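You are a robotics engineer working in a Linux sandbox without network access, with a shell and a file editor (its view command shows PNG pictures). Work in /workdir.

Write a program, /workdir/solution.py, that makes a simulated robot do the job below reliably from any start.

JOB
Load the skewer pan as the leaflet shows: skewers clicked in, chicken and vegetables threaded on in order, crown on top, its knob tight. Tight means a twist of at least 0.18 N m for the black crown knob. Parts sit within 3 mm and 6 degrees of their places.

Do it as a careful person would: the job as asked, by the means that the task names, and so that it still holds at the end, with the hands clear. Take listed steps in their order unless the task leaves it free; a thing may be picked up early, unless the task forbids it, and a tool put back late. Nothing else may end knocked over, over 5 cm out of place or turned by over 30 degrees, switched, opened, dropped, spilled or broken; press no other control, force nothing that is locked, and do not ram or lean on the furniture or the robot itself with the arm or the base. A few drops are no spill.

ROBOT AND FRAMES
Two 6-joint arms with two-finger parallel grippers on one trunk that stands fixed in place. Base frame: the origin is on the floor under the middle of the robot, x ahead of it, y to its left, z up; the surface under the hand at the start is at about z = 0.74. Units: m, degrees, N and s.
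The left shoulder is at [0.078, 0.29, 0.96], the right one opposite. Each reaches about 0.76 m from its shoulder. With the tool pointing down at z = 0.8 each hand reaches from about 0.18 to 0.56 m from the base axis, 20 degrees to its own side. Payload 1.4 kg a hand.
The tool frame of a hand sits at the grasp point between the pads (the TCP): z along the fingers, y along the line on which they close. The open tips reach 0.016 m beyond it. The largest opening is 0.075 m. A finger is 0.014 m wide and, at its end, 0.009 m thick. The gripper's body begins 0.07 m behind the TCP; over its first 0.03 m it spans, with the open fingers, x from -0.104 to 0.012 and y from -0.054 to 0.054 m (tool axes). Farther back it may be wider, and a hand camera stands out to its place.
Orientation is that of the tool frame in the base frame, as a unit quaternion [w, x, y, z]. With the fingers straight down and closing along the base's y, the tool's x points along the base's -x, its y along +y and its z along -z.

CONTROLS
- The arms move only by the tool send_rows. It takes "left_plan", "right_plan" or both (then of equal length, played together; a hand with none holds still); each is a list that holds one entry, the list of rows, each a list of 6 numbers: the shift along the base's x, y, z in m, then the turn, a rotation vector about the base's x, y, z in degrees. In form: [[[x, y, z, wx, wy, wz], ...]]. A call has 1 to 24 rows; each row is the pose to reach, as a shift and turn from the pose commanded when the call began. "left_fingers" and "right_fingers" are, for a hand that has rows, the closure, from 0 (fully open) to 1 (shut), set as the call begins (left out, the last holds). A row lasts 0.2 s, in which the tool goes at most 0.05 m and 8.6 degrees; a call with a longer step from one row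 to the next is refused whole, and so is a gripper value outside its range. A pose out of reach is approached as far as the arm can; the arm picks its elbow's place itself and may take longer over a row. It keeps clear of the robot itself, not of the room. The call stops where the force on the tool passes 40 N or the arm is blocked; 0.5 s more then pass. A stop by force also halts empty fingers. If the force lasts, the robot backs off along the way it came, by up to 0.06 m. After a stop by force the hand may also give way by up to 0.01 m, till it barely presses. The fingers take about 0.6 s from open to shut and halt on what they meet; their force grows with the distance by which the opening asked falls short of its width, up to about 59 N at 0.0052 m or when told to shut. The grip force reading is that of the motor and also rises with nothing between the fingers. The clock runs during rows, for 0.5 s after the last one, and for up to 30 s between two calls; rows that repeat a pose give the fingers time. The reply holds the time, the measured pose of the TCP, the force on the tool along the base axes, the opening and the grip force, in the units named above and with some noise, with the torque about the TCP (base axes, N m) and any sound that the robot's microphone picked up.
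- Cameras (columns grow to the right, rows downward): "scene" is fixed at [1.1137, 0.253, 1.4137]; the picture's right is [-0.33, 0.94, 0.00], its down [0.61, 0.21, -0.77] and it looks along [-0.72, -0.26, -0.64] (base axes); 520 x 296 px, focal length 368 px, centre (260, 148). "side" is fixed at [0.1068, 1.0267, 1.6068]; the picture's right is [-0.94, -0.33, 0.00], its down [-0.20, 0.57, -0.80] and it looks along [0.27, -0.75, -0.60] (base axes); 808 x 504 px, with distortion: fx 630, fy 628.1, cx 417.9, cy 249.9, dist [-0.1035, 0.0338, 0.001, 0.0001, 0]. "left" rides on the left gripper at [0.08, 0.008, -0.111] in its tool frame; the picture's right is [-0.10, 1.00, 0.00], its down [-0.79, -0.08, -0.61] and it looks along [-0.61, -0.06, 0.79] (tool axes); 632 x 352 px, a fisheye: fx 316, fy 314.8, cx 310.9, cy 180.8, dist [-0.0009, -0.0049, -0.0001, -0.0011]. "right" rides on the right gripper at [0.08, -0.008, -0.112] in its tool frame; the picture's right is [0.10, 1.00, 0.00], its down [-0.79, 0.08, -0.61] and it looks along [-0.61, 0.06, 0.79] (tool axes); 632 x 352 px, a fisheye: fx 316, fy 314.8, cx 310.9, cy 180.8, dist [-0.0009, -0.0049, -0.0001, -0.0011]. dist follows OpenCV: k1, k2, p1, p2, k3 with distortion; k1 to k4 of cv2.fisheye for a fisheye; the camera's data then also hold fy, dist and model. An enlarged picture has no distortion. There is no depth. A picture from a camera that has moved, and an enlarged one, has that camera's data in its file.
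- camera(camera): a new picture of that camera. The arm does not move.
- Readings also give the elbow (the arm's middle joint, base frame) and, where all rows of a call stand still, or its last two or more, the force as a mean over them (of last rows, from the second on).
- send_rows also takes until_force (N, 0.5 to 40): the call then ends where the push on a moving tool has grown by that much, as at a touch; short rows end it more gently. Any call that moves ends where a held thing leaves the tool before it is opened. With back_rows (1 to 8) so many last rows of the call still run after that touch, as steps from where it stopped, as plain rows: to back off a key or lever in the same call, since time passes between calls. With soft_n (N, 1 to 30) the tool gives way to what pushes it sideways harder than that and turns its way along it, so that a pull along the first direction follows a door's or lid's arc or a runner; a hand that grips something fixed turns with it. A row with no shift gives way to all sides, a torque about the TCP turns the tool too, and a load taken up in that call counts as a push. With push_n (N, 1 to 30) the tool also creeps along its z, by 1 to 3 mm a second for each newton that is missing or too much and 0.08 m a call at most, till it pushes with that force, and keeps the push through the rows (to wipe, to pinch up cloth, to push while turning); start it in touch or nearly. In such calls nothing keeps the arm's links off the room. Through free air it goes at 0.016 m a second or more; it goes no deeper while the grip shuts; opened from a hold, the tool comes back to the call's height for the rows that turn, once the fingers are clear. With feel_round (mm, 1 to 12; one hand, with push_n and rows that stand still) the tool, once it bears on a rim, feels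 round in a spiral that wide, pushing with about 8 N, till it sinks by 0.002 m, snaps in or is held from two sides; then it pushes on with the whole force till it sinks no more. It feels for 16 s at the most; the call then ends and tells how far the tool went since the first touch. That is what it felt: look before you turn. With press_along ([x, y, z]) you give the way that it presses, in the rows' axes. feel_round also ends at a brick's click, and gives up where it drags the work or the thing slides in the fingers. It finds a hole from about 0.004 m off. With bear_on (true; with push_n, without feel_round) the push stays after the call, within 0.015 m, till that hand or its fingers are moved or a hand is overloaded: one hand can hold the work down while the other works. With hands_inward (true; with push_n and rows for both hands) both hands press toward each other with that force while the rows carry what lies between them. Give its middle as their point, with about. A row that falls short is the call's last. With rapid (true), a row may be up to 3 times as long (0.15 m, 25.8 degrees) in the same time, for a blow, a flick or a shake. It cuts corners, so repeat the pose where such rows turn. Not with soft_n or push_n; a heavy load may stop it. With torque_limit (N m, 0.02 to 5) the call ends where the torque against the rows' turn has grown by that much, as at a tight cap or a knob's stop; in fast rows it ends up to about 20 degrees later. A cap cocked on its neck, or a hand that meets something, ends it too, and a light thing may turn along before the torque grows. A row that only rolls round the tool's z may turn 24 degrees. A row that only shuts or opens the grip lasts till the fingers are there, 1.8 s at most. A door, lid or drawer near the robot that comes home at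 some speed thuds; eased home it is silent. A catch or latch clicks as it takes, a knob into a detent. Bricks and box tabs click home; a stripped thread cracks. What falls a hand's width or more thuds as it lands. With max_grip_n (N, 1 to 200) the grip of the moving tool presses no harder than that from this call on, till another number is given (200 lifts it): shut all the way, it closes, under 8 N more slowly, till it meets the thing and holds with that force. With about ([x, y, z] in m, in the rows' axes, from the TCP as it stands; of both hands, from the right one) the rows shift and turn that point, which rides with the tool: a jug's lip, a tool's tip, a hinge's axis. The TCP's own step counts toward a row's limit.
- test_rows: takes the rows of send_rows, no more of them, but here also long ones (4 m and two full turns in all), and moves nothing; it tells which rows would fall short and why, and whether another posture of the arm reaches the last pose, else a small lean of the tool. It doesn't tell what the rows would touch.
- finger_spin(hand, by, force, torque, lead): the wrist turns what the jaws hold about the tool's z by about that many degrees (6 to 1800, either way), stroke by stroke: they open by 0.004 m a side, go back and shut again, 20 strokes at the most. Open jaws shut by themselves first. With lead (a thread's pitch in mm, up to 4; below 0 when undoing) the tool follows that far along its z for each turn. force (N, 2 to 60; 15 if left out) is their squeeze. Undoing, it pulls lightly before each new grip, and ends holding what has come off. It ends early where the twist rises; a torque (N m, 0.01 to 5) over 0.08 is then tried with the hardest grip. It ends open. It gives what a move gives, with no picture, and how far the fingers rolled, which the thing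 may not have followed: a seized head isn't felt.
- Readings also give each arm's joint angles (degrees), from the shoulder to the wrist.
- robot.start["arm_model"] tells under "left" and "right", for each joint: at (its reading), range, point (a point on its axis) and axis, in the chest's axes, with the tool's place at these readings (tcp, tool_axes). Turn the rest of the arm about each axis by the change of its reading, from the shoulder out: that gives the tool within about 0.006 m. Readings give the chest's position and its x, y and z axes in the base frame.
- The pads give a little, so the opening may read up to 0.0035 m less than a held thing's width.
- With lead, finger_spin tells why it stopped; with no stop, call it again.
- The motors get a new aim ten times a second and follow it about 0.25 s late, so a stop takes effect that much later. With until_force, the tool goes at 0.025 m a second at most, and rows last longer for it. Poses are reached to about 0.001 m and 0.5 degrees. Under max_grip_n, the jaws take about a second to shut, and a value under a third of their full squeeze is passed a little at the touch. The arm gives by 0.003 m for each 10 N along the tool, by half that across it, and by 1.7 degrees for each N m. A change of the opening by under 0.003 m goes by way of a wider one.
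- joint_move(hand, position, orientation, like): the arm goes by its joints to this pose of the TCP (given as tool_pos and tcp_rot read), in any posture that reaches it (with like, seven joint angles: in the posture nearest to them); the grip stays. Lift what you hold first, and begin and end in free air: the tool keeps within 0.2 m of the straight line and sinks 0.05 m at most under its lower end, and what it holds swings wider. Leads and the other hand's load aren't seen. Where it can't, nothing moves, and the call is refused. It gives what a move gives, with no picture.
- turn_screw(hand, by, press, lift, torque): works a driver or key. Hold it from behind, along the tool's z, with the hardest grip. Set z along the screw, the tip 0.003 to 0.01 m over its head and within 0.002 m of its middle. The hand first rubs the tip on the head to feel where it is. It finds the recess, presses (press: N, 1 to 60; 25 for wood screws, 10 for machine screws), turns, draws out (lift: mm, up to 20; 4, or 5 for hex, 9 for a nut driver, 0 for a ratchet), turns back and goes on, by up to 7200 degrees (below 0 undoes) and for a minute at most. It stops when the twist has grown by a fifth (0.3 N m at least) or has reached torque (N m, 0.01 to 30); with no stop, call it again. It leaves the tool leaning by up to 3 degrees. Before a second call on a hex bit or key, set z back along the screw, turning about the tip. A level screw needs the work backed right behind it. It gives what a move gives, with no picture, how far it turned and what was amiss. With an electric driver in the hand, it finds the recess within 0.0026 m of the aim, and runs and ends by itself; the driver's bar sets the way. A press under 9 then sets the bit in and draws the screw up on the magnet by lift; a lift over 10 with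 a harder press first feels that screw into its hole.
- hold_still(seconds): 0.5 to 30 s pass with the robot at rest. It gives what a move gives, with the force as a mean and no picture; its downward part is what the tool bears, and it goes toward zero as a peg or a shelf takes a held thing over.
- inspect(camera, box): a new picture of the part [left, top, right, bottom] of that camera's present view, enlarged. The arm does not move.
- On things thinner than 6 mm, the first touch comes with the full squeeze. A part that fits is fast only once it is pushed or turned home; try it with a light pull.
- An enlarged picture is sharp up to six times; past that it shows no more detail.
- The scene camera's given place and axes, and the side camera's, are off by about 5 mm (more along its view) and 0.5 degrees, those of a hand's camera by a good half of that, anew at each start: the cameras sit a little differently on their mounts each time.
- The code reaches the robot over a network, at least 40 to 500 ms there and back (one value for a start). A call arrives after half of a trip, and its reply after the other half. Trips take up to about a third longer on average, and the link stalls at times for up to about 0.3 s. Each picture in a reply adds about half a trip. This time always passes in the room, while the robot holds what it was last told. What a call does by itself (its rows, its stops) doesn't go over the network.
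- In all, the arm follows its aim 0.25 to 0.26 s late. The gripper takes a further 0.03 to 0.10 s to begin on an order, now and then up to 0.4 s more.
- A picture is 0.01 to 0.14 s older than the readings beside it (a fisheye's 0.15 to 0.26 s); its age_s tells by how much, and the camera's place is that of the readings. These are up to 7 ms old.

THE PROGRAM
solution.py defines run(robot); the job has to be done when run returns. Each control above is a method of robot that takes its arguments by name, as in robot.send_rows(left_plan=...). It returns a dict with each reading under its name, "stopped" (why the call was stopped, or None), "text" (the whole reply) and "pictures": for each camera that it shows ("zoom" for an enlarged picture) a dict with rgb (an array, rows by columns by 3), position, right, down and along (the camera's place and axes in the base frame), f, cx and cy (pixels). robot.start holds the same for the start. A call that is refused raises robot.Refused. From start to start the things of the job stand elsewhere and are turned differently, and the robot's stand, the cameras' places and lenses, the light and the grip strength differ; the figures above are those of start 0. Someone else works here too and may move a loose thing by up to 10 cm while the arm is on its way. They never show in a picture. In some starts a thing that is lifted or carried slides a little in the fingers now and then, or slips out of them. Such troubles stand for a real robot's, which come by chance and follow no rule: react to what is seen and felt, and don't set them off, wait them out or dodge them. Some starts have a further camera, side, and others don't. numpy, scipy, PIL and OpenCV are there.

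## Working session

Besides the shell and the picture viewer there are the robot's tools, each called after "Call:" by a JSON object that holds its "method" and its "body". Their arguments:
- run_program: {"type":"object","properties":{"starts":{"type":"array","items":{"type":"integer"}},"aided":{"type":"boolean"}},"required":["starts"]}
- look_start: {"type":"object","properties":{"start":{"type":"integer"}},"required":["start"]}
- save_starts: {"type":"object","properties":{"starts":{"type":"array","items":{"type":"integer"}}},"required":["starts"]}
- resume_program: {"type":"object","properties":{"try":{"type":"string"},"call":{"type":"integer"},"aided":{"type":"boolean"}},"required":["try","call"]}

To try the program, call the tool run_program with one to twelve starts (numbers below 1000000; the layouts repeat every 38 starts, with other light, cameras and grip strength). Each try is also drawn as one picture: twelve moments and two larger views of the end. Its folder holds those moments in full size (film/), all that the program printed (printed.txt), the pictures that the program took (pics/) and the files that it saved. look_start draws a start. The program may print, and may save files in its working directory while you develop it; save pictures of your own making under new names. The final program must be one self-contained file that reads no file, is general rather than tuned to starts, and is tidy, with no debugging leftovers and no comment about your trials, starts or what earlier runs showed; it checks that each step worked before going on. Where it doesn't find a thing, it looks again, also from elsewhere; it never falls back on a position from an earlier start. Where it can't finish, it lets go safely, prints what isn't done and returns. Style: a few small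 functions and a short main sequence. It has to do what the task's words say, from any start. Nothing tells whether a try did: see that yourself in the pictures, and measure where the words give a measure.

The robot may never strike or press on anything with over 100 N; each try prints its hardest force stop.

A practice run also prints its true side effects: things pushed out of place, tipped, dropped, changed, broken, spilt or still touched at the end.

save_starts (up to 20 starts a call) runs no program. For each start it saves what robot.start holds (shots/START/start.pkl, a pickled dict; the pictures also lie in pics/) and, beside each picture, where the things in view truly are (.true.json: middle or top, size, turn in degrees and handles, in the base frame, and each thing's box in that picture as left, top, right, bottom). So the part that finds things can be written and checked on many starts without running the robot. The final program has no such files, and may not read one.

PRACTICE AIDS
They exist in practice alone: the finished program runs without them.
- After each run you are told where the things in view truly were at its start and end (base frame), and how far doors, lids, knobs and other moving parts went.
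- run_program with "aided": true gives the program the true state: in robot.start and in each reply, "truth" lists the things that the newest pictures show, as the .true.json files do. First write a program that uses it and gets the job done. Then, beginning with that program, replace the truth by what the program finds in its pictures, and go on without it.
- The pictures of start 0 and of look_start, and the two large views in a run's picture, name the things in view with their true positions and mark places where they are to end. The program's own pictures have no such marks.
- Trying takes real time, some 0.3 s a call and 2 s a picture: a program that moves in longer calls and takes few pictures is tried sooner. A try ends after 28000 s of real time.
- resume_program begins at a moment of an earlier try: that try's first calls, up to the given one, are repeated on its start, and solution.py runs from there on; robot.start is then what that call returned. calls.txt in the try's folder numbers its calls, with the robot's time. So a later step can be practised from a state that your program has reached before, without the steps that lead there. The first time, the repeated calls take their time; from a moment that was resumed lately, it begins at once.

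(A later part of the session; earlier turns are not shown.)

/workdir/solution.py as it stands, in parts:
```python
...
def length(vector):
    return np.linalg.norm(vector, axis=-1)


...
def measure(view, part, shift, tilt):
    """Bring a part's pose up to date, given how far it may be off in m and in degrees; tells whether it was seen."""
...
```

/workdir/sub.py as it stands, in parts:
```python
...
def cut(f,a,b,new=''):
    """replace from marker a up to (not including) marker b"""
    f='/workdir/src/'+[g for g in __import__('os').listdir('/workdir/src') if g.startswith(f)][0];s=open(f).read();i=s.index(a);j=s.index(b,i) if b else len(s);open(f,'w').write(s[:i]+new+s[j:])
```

```bash
cd /workdir; sed -n 1400,1985p /tmp/final_test.py | head -c 29500
```

```text
    home(rot) then makes it fast and tells whether that worked. Returns the attitude of the tool.
    """
    arm = job.right
    carry(job, arm, *holding(arm, seat() + UP * (entry + 0.034), rot))
    if not check(job, arm, close=False):
        raise Trouble("the pan is not where it was")
    for aside in tolerance * np.array(ASIDES) @ spin(bearing(rot[:, 0])).T:
        rot = line_up(job, lambda: seat() + aside + UP * entry, rot, tolerance)
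        arm.go(*holding(arm, seat() + aside + UP * (entry - 1.5 * depth - 0.007), rot), step=0.0042, free=False)
        check(job, arm)
        off, tilt = offset(arm, seat()), arm.held.tilt(arm.pose()[1])
        if off[2] < entry - depth and length(off * FLAT) < 0.004 and tilt < 10 and home(rot):
            return rot
        arm.go(arm.pose()[0] + UP * (entry + 0.015 - offset(arm, seat())[2]), rot, step=0.008, free=False)
    raise Trouble("the %s does not go on" % arm.held.kind)


def stuck(arm):
    """Whether the held part stays down when it is pulled lightly."""
    pos, rot = arm.pose()
    arm.follow(arm.straight(pos + UP * 0.013, rot, 0.004), free=False)
    return arm.pose()[0][2] < pos[2] + 0.0045


def press(arm, pos, rot, force):
    arm.follow(arm.straight(pos, rot)[-1:] * 2, push=force, free=False)


def clutch(job, rot, leg):
    """Take hold of the pan or of a skewer in it, at the first pose of a leg."""
    if rot is None:
        raise Trouble("there is no way to take hold in the pan")
    park(job.left)
    arm = job.right
    arm.opening, hold = PINCH, leg(rot)[0][0][0] - job.pan()[0]
    travel(arm, job.pan()[0] + hold + UP * 0.08, rot)
    for height, doubt in (0.055, 0.002), (0, 0.0005):
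        if not sight_pan(job, arm, arm.look(), doubt):
            raise Trouble("the pan is not where it was")
        arm.lower(job.pan()[0] + hold + UP * height, rot)
    if length(arm.pose()[0] - job.pan()[0] - hold) > 0.008:
        raise Trouble("the fingers are in the way of something")
    arm.grip(0, max_grip_n=200)


def let_go(arm):
    """Ease off and open the fingers where they are."""
    arm.follow([arm.links()], free=False)
    arm.grip(min(arm.gap + 0.022, OPENING))
    arm.held = None


def rise(arm, height):
    """Leave the work, as far towards that height as the arm reaches."""
    pos, rot = arm.pose()
    for lift in np.arange(height - pos[2], 0, -0.01):
        if arm.solve(pos + way_out(rot) * lift, rot, margin=0.0, bend=min(arm.links()[2] - 3, 38)) is not None:
            return arm.go(pos + way_out(rot) * lift, rot, step=0.025)


def is_vacant(view, spot):
    """Whether the ground at a spot shows neither the dark of the pan nor the colour of food."""
    chart = Chart(view, spot[2] - TABLE)
    near = (length(chart.points - spot) < 0.02) & (chart.clear > 0.5)
    return near.sum() < 60 or np.median(chart.light[near]) > 0.68 and np.median(chart.colour[near]) < 0.3


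def set_down(job, arm, spot, rot):
    """Put the held part down on a spot; if it is tilted, it tips flat as the fingers open."""
    held = arm.held
    pos = spot + UP * (held.extent(rot) + SPIGOT * (held.kind == "skewer")) - rot @ held.middle()
    carry(job, arm, pos + UP * 0.04, rot)
    if len(job.occupied) < 3 and not is_vacant(overview(arm), spot):
        job.occupied.append([*spot, 0.02])
        raise Trouble("something lies where the %s was to go" % held.kind)
    arm.lower(pos + way_out(rot) * 0.01, rot)
    arm.go(pos - UP * 0.002, rot, step=0.005, free=False)
    part = Part(held.kind, at_height(offset(arm, ORIGIN), spot[2]), spin(bearing(arm.pose()[1] @ held.rot[:, 0])))
    let_go(arm)
    job.parts.append(part)
    rise(arm, TABLE + 0.08)


def put_aside(job, arm, spots=()):
    """Lay the held part flat on one of these spots, or else on any free one."""
    spots = list(spots) + free_spots(job, arm.held, HANDOVER) + free_spots(job, arm.held, arm.pose()[0] * FLAT)
    for spot, tilt in product(spots, (7, 20, 38) if arm.held.kind in FOOD else (7,)):
        leans = [lean for lean in LEANS if arm.held.tilt(attitude(0, lean)) < tilt]
        _, rot = plan(arm, (spot, putting(job, arm.held, spot, TABLE + 0.08)), leans=leans)
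        if rot is not None:
            return set_down(job, arm, spot, rot)
    raise Trouble("there is no room to put the %s down" % arm.held.kind)


def slide(job, part, least):
    """Slide a piece of food to a handier place; tells whether there was a way with more than the least rating."""
    rating, level, arm, leg = best_slide(job, part)
    if rating <= least:
        return False
    park(job.left if arm is job.right else job.right)
    arm.grip(0.001)
    travel(arm, *leg(level)[0][0])
    for height in 0.014, 0.008:
        see_again(job, arm, part, 0.005, 2)
        (pos, rot), (end, _) = leg(level)[0][1:]
        arm.go(pos + way_out(rot) * height, rot, step=0.005)
    arm.go(pos - UP * 0.006, rot, step=0.005, free=False, push=2.0)
    arm.go(end - UP * 0.006, rot, step=0.006, free=False, push=2.0)
    arm.go(end + way_out(rot) * 0.04, rot, step=0.012)
    part.pos = part.pos + end - pos
    see_again(job, arm, part, 0.01, 2)
    return True


def shift_part(job, parts, spots):
    """Carry whichever of the parts either hand takes best to one of spots(part); tells whether that could be done."""
    options = [(*best_take(job, part), part) for part in parts]
    for rating, rot, arm, part in sorted(options, key=lambda option: -option[0]):
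        if rating < 0.006 and part.kind in FOOD and spots(part) and slide(job, part, 1.5 * rating):
            _, rot, arm = best_take(job, part)
        if rot is not None and (goals := spots(part)):
            if part.kind not in FOOD:
                _, rot, arm = best_pass(job, part, goals) or (rating, rot, arm)
            take(job, arm, part, rot)
            put_aside(job, arm, goals)
            return True
    return False


def uncover(job, part):
    """Move away a small neighbour that keeps the hands from a part; tells whether that could be done."""
    near = sorted(job.without(part).loose("knob", *FOOD), key=lambda other: length(other.pos - part.pos))[:4]
    for count, other in enumerate(near if best_take(job, part)[1] is None else [], 1):
        if best_take(job.without(*near[:count]), part)[1] is not None:
            return shift_part(job, [other], lambda _: free_spots(job, other, HANDOVER, np.array([[*part.pos, 0.15]])))
    return False


# ---------------------------------------------------------------- surveying

# Places of the left hand (x, y), its heading and its lean; the right hand's are mirrored.
OVERLOOKS = [(0.48, 0.28, -110, -25), (0.42, 0.08, -110, -20), (0.32, 0.2, -100, -25), (0.36, 0.42, -90, -25),
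             (0.48, 0.12, 90, -25)]
# Views of the pan: the hand's heading beside the way from its shoulder, its lean and its height.
PAN_VIEWS = [(0, 10, 1.02), (-45, 0, 1.0), (-15, 30, 1.02), (45, 0, 1.0), (15, 20, 1.08), (0, 15, 1.0)]


def overlooks(job, arm):
    """Take the camera over its half of the table, from other places in each survey, and yield the views."""
    side = np.sign(arm.base[1])
    for x, y, heading, lean in OVERLOOKS:
        pos = np.array([x, side * y, 1.05]) + 0.05 * min(job.surveys, 1) * towards(110.0 * job.surveys)
        arm.swing(raised(arm, *arm.pose(), 1.0), raised(arm, pos, attitude(side * heading, lean), 1.05))
        yield overview(arm)


def calibrate(job, arm):
    """Learn from several views of the pan where the hand and its camera truly are; returns the views that show it."""
    arm.cov[:15, :15] += 0.2 * arm.first_cov[:15, :15]
    middle, views = np.r_[arm.state[15:17], TABLE], []
    for swerve, lean, height in PAN_VIEWS:
        poses = (viewpoint(arm, middle + UP * 0.03, attitude(bearing(middle - arm.base) + swerve, lean + more), height)
                 for more in range(0, 50, 5))
        postures = (arm.solve(pos, rot, arm.middle) for pos, rot in poses if length((pos - arm.base) * FLAT) > 0.2)
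        q = next((q for q in postures if q is not None), None)
        if q is not None:
            arm.swing(raised(arm, *arm.pose(), 0.99), q)
            view = overview(arm)
            found = None if views else spot_pan(job, view, middle)
            if found and arm is job.right:
                arm.expect_pan(*found, 0.04)
            if (views or found or arm is job.left) and sight_pan(job, arm, view, found=found):
                views.append(view)
    arm.calibrated |= len(views) > 2
    return views


def find_pan(job):
    """Search for the pan, calibrate the right arm by it and tell by the handle which socket is which."""
    park(job.left)
    arm = job.right
    views = calibrate(job, arm) if arm.calibrated else []
    if len(views) < 3 and (found := next(filter(None, (spot_pan(job, view) for view in overlooks(job, arm))), None)):
        arm.expect_pan(*found, 0.04)
        views = calibrate(job, arm)
    if len(views) < 3:
        raise Trouble("the pan is not found")
    pos, rot = job.pan()
    votes = [sum(locate(view, handle_shape, pos, rot @ spin(third), [0.002] * 3 + [0.1, 0.1, 1])[2] for view in views)
             for third in (0, 120, 240)]
    arm.state[17] += 120 * np.argmax(np.add(votes, [max(job.stacks) >= 0, 0, 0]))


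def hide_stacks(job, view):
    for index, count in enumerate(job.stacks):
        if count > 0:
            ends = [job.socket(index) + UP * height for height in (0, 0.005 + PIECE * count)]
            view.hide(np.vstack([ring(end, 0.028, 12)[:, 0] for end in ends]))


def scan(job, arm):
    """Look over one half of the table for loose parts."""
    park(job.left if arm is job.right else job.right)
    if not arm.calibrated:
        arm.expect_pan(*job.pan(), 0.002)
        travel(arm, arm.base + [0.25, -0.15, 1.04], attitude(-35, 10))
        calibrate(job, arm)
    for view in overlooks(job, arm):
        hide_stacks(job, view)
        spot_hardware(job, arm, view, "block")
        if min(job.stacks) < len(LAYERS):
            spot_food(job, arm, view)
        for kind in "board", "crown", "knob":
            if kind not in job.mounted:
                spot_hardware(job, arm, view, kind)
        spot_skewers(job, arm, view)


def piece_seated(job, index):
    """Whether the next piece of a skewer is seen in its place."""
    piece, seat = Part(LAYERS[job.stacks[index]][index], job.next_seat(index)), job.next_seat(index)
    view = job.right.look(seat + UP * 0.015, 0.045)
    seen = measure(view, piece, 0.002, 2) and piece.support > 0.45 and length(piece.pos - seat) < 0.005
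    return seen


def visit(job, point):
    """Take the right hand's camera to several views of a point in the pan, pausing at each."""
    arm = job.right
    for heading in bearing(point - arm.base) + np.array([0, -40, 40]):
        poses = (viewpoint(arm, point, attitude(heading, lean), 0.95) for lean in range(0, 50, 5))
        for pose in islice((pose for pose in poses if arm.solve(*pose, arm.middle) is not None), 1):
            travel(arm, *pose)
            if sight_pan(job, arm, arm.look(), 0.001):
                yield


def review(job, index):
    """See what has come of the unfinished work at a socket."""
    if job.stacks[index] > 0 or job.stacks[index] == 0 and job.clicked(index):
        job.stacks[index] += job.stacks[index] < len(LAYERS) and any(
            piece_seated(job, index) for _ in visit(job, job.next_seat(index)))
    elif any(skewer_at(job.right, job.socket(index)) for _ in visit(job, job.socket(index))):
        job.stacks[index] = 0
    else:
        job.stacks[index], job.sounds[index][:] = -1, []


def survey(job):
    """Find the pan, free the hands and find all the loose parts anew."""
    find_pan(job)
    if job.right.held and job.right.held.kind == "skewer":
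        return
    if job.current is not None and not job.right.held:
        review(job, job.current)
    job.current = None
    for arm in job.right, job.left:
        if arm.held:
            put_aside(job, arm)
    job.parts = job.loose("board")
    for count, arm in enumerate([job.right, job.left] * 2):
        if job.missing() or count == 1 and min(job.stacks) < len(LAYERS):
            job.surveys += count == 2
            scan(job, arm)
    job.places += [job.pan()[0][:2]] + [part.pos[:2] for part in job.parts]


# ---------------------------------------------------------------- the steps of the leaflet

# The twist in N m at which the knob is left: the 0.18 asked for, and a margin for the friction in the reading.
TIGHT = 0.34


def tow(job, shift, twist):
    """Draw the pan by its post, or turn it by its rim, and find it again."""
    _, rot, leg = towing(job, shift, twist)
    clutch(job, rot, leg)
    arm, middle = job.right, job.pan()[0]
    pos = arm.pose()[0]
    for share in 0.34, 0.67, 1:
        goal, axes = swung(middle + share * shift, pos + share * shift, rot, share * twist)
        arm.go(goal, axes, step=0.01, free=False)
    arm.go(goal + (goal - arm.pose()[0]) * FLAT, axes, step=0.01, free=False)
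    let_go(arm)
    arm.expect_pan(middle + shift, spin(twist) @ job.pan()[1], 0.01)
    rise(arm, TABLE + 0.2)
    find_pan(job)


def next_tow(job):
    """The next move that lets the right arm reach the sockets better, once small parts are out of its way; or None."""
    for _ in range(6):
        for shift, twist, blockers in pan_moves(job):
            track = pan_track(job, shift, twist) + [0, 0, 0, 0.01]
            if towing(job.without(*blockers), shift, twist)[0] > 0.003:
                if not blockers:
                    return shift, twist
                if shift_part(job, blockers, lambda part: free_spots(job, part, part.pos, track)):
                    break
        else:
            break
    return None


def make_room(job):
    """Move away the parts near the pan that could not be taken well once it is loaded."""
    loaded, pos = copy(job), job.pan()[0]
    loaded.stacks = [len(LAYERS)] * 3
    for part in job.loose("knob", *FOOD):
        if length((part.pos - pos) * FLAT) < 0.2 and best_take(loaded, part)[0] < 0.005:
            shift_part(job, [part], lambda part: free_spots(job, part, part.pos, np.array([[*pos, 0.15]])))


def route(job, part, seat, leg):
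    """The rating and the attitude of the best way for the right hand to take a part and bring it to the seat."""
    arm, first = job.right, taking(job, job.right, part)

    def both(rot):
        twist = job.right.state[17] - bearing(part.rot[:, 0])
        swerve = bearing(-rot[:, 0]) + twist - bearing(seat - arm.base)
        (poses, room), (more, space) = first(rot), leg(spin(twist - 120 * round(swerve / 120)) @ rot)
        return poses + more, min(room, space)

    stages = [(part.pos, both)] if part.kind == "crown" else [(part.pos, first), (seat, leg)]
    return plan(arm, *stages, leans=(WORKING_LEANS if part.kind in FOOD else LEANS) if part.tilt() < 9 else [])


def handovers(job, part, seat, leg, least):
    """The free spots from which the right hand could bring the part to the seat with more than the least rating."""
    rated = [(route(job.without(part), Part(part.kind, spot), seat, leg)[0], spot)
             for spot in free_spots(job, part, HANDOVER)]
    return [spot for rating, spot in sorted(rated, key=lambda option: -round(option[0], 3)) if rating > least]


def fetch(job, kind, seat, top, without=None):
    """Get a part of this kind into the right hand; returns the attitude in which to bring it to the seat.

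    A part that lies out of reach, tilted or awkwardly is first moved to a better spot.
    """
    arm = job.right
    for count in range(8):
        leg = putting(job, Part(kind, seat), seat, top, without)
        if arm.held:
            rot = best_heading(arm, seat, 0, lambda rot: leg(upright(job, arm, rot)))[1]
            if rot is not None:
                return upright(job, arm, rot)
            if kind == "skewer":
                raise Trouble("the skewer cannot be brought to its socket")
            put_aside(job, arm)
        routes = [(*route(job, part, seat, leg), part) for part in job.loose(kind)]
        rating, rot, part = max(routes, key=lambda option: option[0], default=(0, None, None))
        awkward = kind != "skewer" and (rot is None or count == 0 and rating < 0.6 * plan(arm, (seat, leg))[0])
        if awkward and shift_part(job, job.loose(kind), lambda part: handovers(job, part, seat, leg, 1.4 * rating)):
            continue
        if rot is not None:
            take(job, arm, part, rot)
        elif not any(uncover(job, part) for part in job.loose(kind)):
            break
    raise Trouble("no %s is found within reach" % kind)


def latch(job, index, pos, rot):
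    """Press a skewer down, harder and harder, until it snaps in; tells whether it has."""
    for force in 3, 6, 10, 14:
        if not job.clicked(index):
            press(job.right, pos, rot, force)
    return job.clicked(index)


def click_in(job, index):
    """Bring a skewer to its socket, unless one stands in it, and click it in."""
    arm, seat = job.right, lambda: job.socket(index)
    if job.stacks[index] < 0:
        rot = fetch(job, "skewer", seat(), TABLE + 0.175)
        job.attend(index)
        slip_on(job, seat, rot, SPIGOT, 0.006, 0.0013, lambda rot: latch(job, index, *holding(arm, seat(), rot)))
        job.stacks[index] = 0
    else:
        job.attend(index)
        leg = clutching(job, seat() + UP * (SKEWER - 0.024))
        clutch(job, rot := plan(arm, (seat(), leg))[1], leg)
        latch(job, index, arm.pose()[0], rot)
    let_go(arm)
    rise(arm, TABLE + 0.185)
    if not job.clicked(index):
        raise Trouble("the skewer is not latched")


def thread(job, index):
    """Put the next piece on a skewer and take it down as far as there is room for the hand."""
    if not any(job.stacks) and not job.right.held:
        make_room(job)
    arm, seat = job.right, lambda: job.next_seat(index)
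    kind, entry = LAYERS[job.stacks[index]][index], SKEWER - COLLAR - PIECE * job.stacks[index]
    rot = fetch(job, kind, seat() + UP * (entry - 0.04), TABLE + 0.195, index)
    job.attend(index)
    rot = slip_on(job, seat, rot, entry, 0.005, 0.0015)
    columns, height, gap = job.columns(index), entry - 0.02, arm.gap + 0.022
    while height > 0.006 and clearance(job, *holding(arm, seat() + UP * (height - 0.003), rot), gap, columns) > 0.003:
        height -= 0.003
    arm.go(*holding(arm, seat() + UP * height, rot), step=0.012, free=False)
    let_go(arm)
    seated = piece_seated(job, index)
    rise(arm, TABLE + 0.185)
    if not seated and not any(piece_seated(job, index) for _ in visit(job, seat())):
        raise Trouble("the %s is not seen in its place" % kind)
    job.stacks[index] += 1


def put_crown(job):
    def settle(rot):
        press(arm, *holding(arm, seat(), rot), 2)
        check(job, arm)
        return offset(arm, seat())[2] < 0.003

    arm, seat = job.right, lambda: job.pan()[0] + UP * SHOULDER
    rot = fetch(job, "crown", seat(), TABLE + 0.205)
    slip_on(job, seat, rot, STUD_TOP - SHOULDER, 0.008, 0.0012, settle)
    job.mounted.append("crown")
    let_go(arm)
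    rise(arm, TABLE + 0.2)


def arc(arm, axis, pos, rot, first, last):
    """Joint angles that swing a pose about the vertical through a point; None if they are out of reach."""
    path = [arm.middle]
    for angle in np.linspace(first, last, int(abs(last - first) / 7) + 2):
        path.append(arm.solve(*swung(axis, pos, rot, angle), path[-1], margin=2.0, bend=31))
        if path[-1] is None:
            return None
    return path[1:]


def start_knob(job):
    """Set the knob on the stud and turn it until its thread holds against a light pull."""
    def catch(rot):
        pos = holding(arm, seat() + UP * THREAD, rot)[0]
        press(arm, pos, rot, 2)
        path = next(filter(None, (arc(arm, seat(), pos, rot, 0, -angle) for angle in (60, 45, 30))), [arm.links()])
        arm.follow(path, push=2.0, free=False)
        return stuck(arm)

    arm, seat = job.right, lambda: job.pan()[0] + UP * (SHOULDER + HUB)
    rot = fetch(job, "knob", seat(), TABLE + 0.21)
    slip_on(job, seat, spin(30) @ rot, STUD_TOP - SHOULDER - HUB, 0.0, 0.0012, catch)
    job.mounted.append("knob")
    let_go(arm)
    rise(arm, TABLE + 0.21)


def knob_height(job, view):
    """How far the knob on the stud is above the crown; None if it is not seen there."""
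    seat = job.pan()[0] + UP * (SHOULDER + HUB)
    spread = [0.0002, 0.0002, 0.004, 0.1, 0.1, 8]
    fits = [locate(view, knob_shape, seat + UP * 0.003, spin(angle), spread) for angle in (0, 20, 40)]
    pos, _, support = best_fit(fits)
    return max(pos[2] - seat[2], 0) if support > 0.35 else None


def turn_knob(arm, path):
    """Turn the knob along a path, in shorter steps once it resists, and let go; tells whether it is tight."""
    twist = 0.0
    while path and twist < TIGHT:
        count = 3 if twist < TIGHT / 3 else 1
        arm.follow(path[:count], push=1.0, free=False)
        path, axis = path[count:], arm.pose()[1][:, 2]
        twist = (-axis @ arm.reply[arm.side + "_torque"] - arm.friction[5] * STIFFNESS[5]) / -axis[2]
    let_go(arm)
    return twist >= TIGHT


def tighten(job):
    """Turn the knob down, stroke by stroke, until it sits on the crown and is tight."""
    def stroke(first, last, height):
        seat = job.pan()[0] + UP * (SHOULDER + HUB + height)
        return arc(arm, seat, grasp_point(Part("knob", seat), rot), rot, first, last)

    arm, height, tight = job.right, THREAD, False
    heading = bearing(job.pan()[0] - arm.base)
    for half, lean in product((90, 60, 30), range(0, 55, 5)):
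        rot = attitude(heading, lean)
        if stroke(half, -half, 0.03) and stroke(half, -half, 0):
            break
    else:
        raise Trouble("the knob is out of reach")
    arm.opening = 0.05
    travel(arm, *arm.pose(stroke(half, half, 0.03)[0]))
    for _ in range(1500 // half):
        view = arm.look(job.pan()[0] + UP * 0.16, 0.08)
        if not sight_pan(job, arm, view, 0.002):
            raise Trouble("the pan is not where it was")
        height = height if (seen := knob_height(job, view)) is None else seen
        if tight and height < 0.0025:
            job.mounted.append("tight")
            return rise(arm, TABLE + 0.22)
        arm.go(*arm.pose(stroke(half, half, height)[0]), step=0.012, free=False)
        arm.grip(0, max_grip_n=SQUEEZE["knob"])
        if not grips(arm, Part("knob", ORIGIN)):
            job.mounted = ["crown"] if seen is None else job.mounted
            raise Trouble("the fingers have missed the knob")
        tight = turn_knob(arm, stroke(half, -half, height)[1:])
        arm.follow(stroke(bearing(-arm.pose()[1][:, 0] @ spin(heading)), half, height), free=False)
    raise Trouble("the knob does not get tight")


# ---------------------------------------------------------------- main sequence

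def steps_left(job):
    """The steps that are still to do, in the leaflet's order: a name, a function and its further arguments.

    Of the three sockets the farthest comes first, so that the hand need not reach past the others.
    """
    order = sorted(range(3), key=lambda index: (job.stacks[index], -length(job.socket(index) - job.right.base)))
    steps = [("skewer %d" % (index + 1), click_in, index) for index in order if not (job.clicked(index) or job.mounted)]
    steps += [("%s on skewer %d" % (kinds[index], index + 1), thread, index) for layer, kinds in enumerate(LAYERS)
              for index in order if job.stacks[index] <= layer]
    return steps + [step for step in (("crown", put_crown), ("knob", start_knob), ("tight", tighten))
                    if step[0] not in job.mounted]


def withdraw(job):
    """Take the hands up, open unless they carry something; a knob that its thread holds is left on the stud."""
    arm = job.right
    if arm.held and arm.held.kind == "knob" and length(offset(arm, job.pan()[0] + UP * STUD_TOP)) < 0.01 and stuck(arm):
        job.mounted.append("knob")
        let_go(arm)
    for arm in job.left, job.right:
        if not (arm.held and grips(arm, arm.held)) and arm.opening == 0:
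            let_go(arm)
        rise(arm, TABLE + 0.22)


def take_stock(job):
    withdraw(job)
    survey(job)
    if not job.right.held and not job.mounted:
        for move in islice(iter(lambda: next_tow(job), None), 3):
            tow(job, *move)
        make_room(job)


def free_hands(job):
    for arm in job.left, job.right:
        if arm.held:
            put_aside(job, arm)


def park_hands(job):
    for arm in job.left, job.right:
        park(arm)


def work(job):
    """See how things stand and go on from there to the end."""
    take_stock(job)
    while steps_left(job):
        _, step, *arguments = steps_left(job)[0]
        step(job, *arguments)
        job.current = None


def attempt(action, job):
    """Tells whether an action went through, and prints why if it did not."""
    try:
        action(job)
    except Exception as trouble:
        print("Setback:", trouble)
        return False
    return True


def run(robot):
    job, setbacks = Job(robot), Counter()
    while steps_left(job) and setbacks[len(steps_left(job))] < 6 and not attempt(work, job):
        setbacks[len(steps_left(job))] += 1
        job.surveys += 1
    for action in withdraw, free_hands, park_hands:
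        attempt(action, job)
    undone = ", ".join(name for name, *_ in steps_left(job))
    print("Not done: " + undone if undone else "The pan is loaded.")
```

```bash
cd /workdir; grep -n -B6 -A4 "return seen" src/i_survey.py; cat final.py; cat sub.py
```

```text
84-def piece_seated(job, index):
85-    """Whether the next piece of a skewer is seen in its place."""
86-    piece, seat = Part(LAYERS[job.stacks[index]][index], job.next_seat(index)), job.next_seat(index)
87-    view = job.right.look(seat + UP * 0.015, 0.045)
88-    seen = measure(view, piece, 0.002, 2) and piece.support > 0.45 and length(piece.pos - seat) < 0.005
89-    trace_arm(job.right, "seated %s %.2f %s" % (seen, piece.support, (piece.pos - seat) * 1000))
90:    return seen
91-
92-
93-def visit(job, point):
94-    """Take the right hand's camera to several views of a point in the pan, pausing at each."""
# builds the tidy file from src/ without the traces
import re,glob,ast,sys
s=''.join(open(f).read() for f in sorted(glob.glob('/workdir/src/[a-z]_*.py')))
s=''.join(l for l in s.splitlines(True) if not re.match(r'\s+(robot = )?trace(_\w+)?\(',l))
assert 'trace' not in s.replace('np.trace','');t=ast.parse(s)
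names={n.id for n in ast.walk(t) if isinstance(n,ast.Name) and isinstance(n.ctx,ast.Load)}|{n.attr for n in ast.walk(t) if isinstance(n,ast.Attribute) and isinstance(n.ctx,ast.Load)}
for n in ast.walk(t):
    if isinstance(n,(ast.FunctionDef,ast.ClassDef)) and n.name not in names and n.name not in('run','__init__'): print('unused',n.name)
    if isinstance(n,(ast.Import,ast.ImportFrom)):
        for a in n.names:
            if (a.asname or a.name) not in names: print('unused import',a.name)
    if isinstance(n,ast.Attribute) and isinstance(n.ctx,ast.Store) and n.attr not in names: print('unused attr',n.attr)
    if isinstance(n,ast.FunctionDef):
        ld={m.id for m in ast.walk(n) if isinstance(m,ast.Name) and isinstance(m.ctx,ast.Load)}
        for m in ast.walk(n):
            v=m.id if isinstance(m,ast.Name) and isinstance(m.ctx,ast.Store) else m.arg if isinstance(m,ast.arg) else None
            if v and v not in ld and v not in('_','self','eye'): print('unused var',n.name,v)
for n in t.body:
    if isinstance(n,ast.Assign):
        for m in ast.walk(n):
            if isinstance(m,ast.Name) and isinstance(m.ctx,ast.Store) and m.id not in names: print('unused const',m.id)
for i,l in enumerate(s.split('\n'),1):
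    if len(l)>120: print('long',i,l)
open(sys.argv[1] if len(sys.argv)>1 else '/workdir/solution.py','w').write(s);print(s.count('\n'),'lines')
def sub(f,a,b):
    f='/workdir/src/'+[g for g in __import__('os').listdir('/workdir/src') if g.startswith(f)][0];s=open(f).read();assert s.count(a)==1,(f,s.count(a),a);open(f,'w').write(s.replace(a,b))
def cut(f,a,b,new=''):
    """replace from marker a up to (not including) marker b"""
    f='/workdir/src/'+[g for g in __import__('os').listdir('/workdir/src') if g.startswith(f)][0];s=open(f).read();i=s.index(a);j=s.index(b,i) if b else len(s);open(f,'w').write(s[:i]+new+s[j:])
```

```bash
cd /workdir; python - <<'E'
from sub import *
cut('i_','    seen = measure(view, piece, 0.002, 2)','\n\n\ndef visit','    return measure(view, piece, 0.002, 2) and piece.support > 0.45 and length(piece.pos - seat) < 0.005')
E
sed -n 84,93p src/i_survey.py; python final.py; cp -r src src_049; cp solution.py final_049.py
```

```text
def piece_seated(job, index):
    """Whether the next piece of a skewer is seen in its place."""
    piece, seat = Part(LAYERS[job.stacks[index]][index], job.next_seat(index)), job.next_seat(index)
    view = job.right.look(seat + UP * 0.015, 0.045)
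    return measure(view, piece, 0.002, 2) and piece.support > 0.45 and length(piece.pos - seat) < 0.005


def visit(job, point):
    """Take the right hand's camera to several views of a point in the pan, pausing at each."""
    arm = job.right
unused attr heard
unused attr heard
unused attr heard
1979 lines
```

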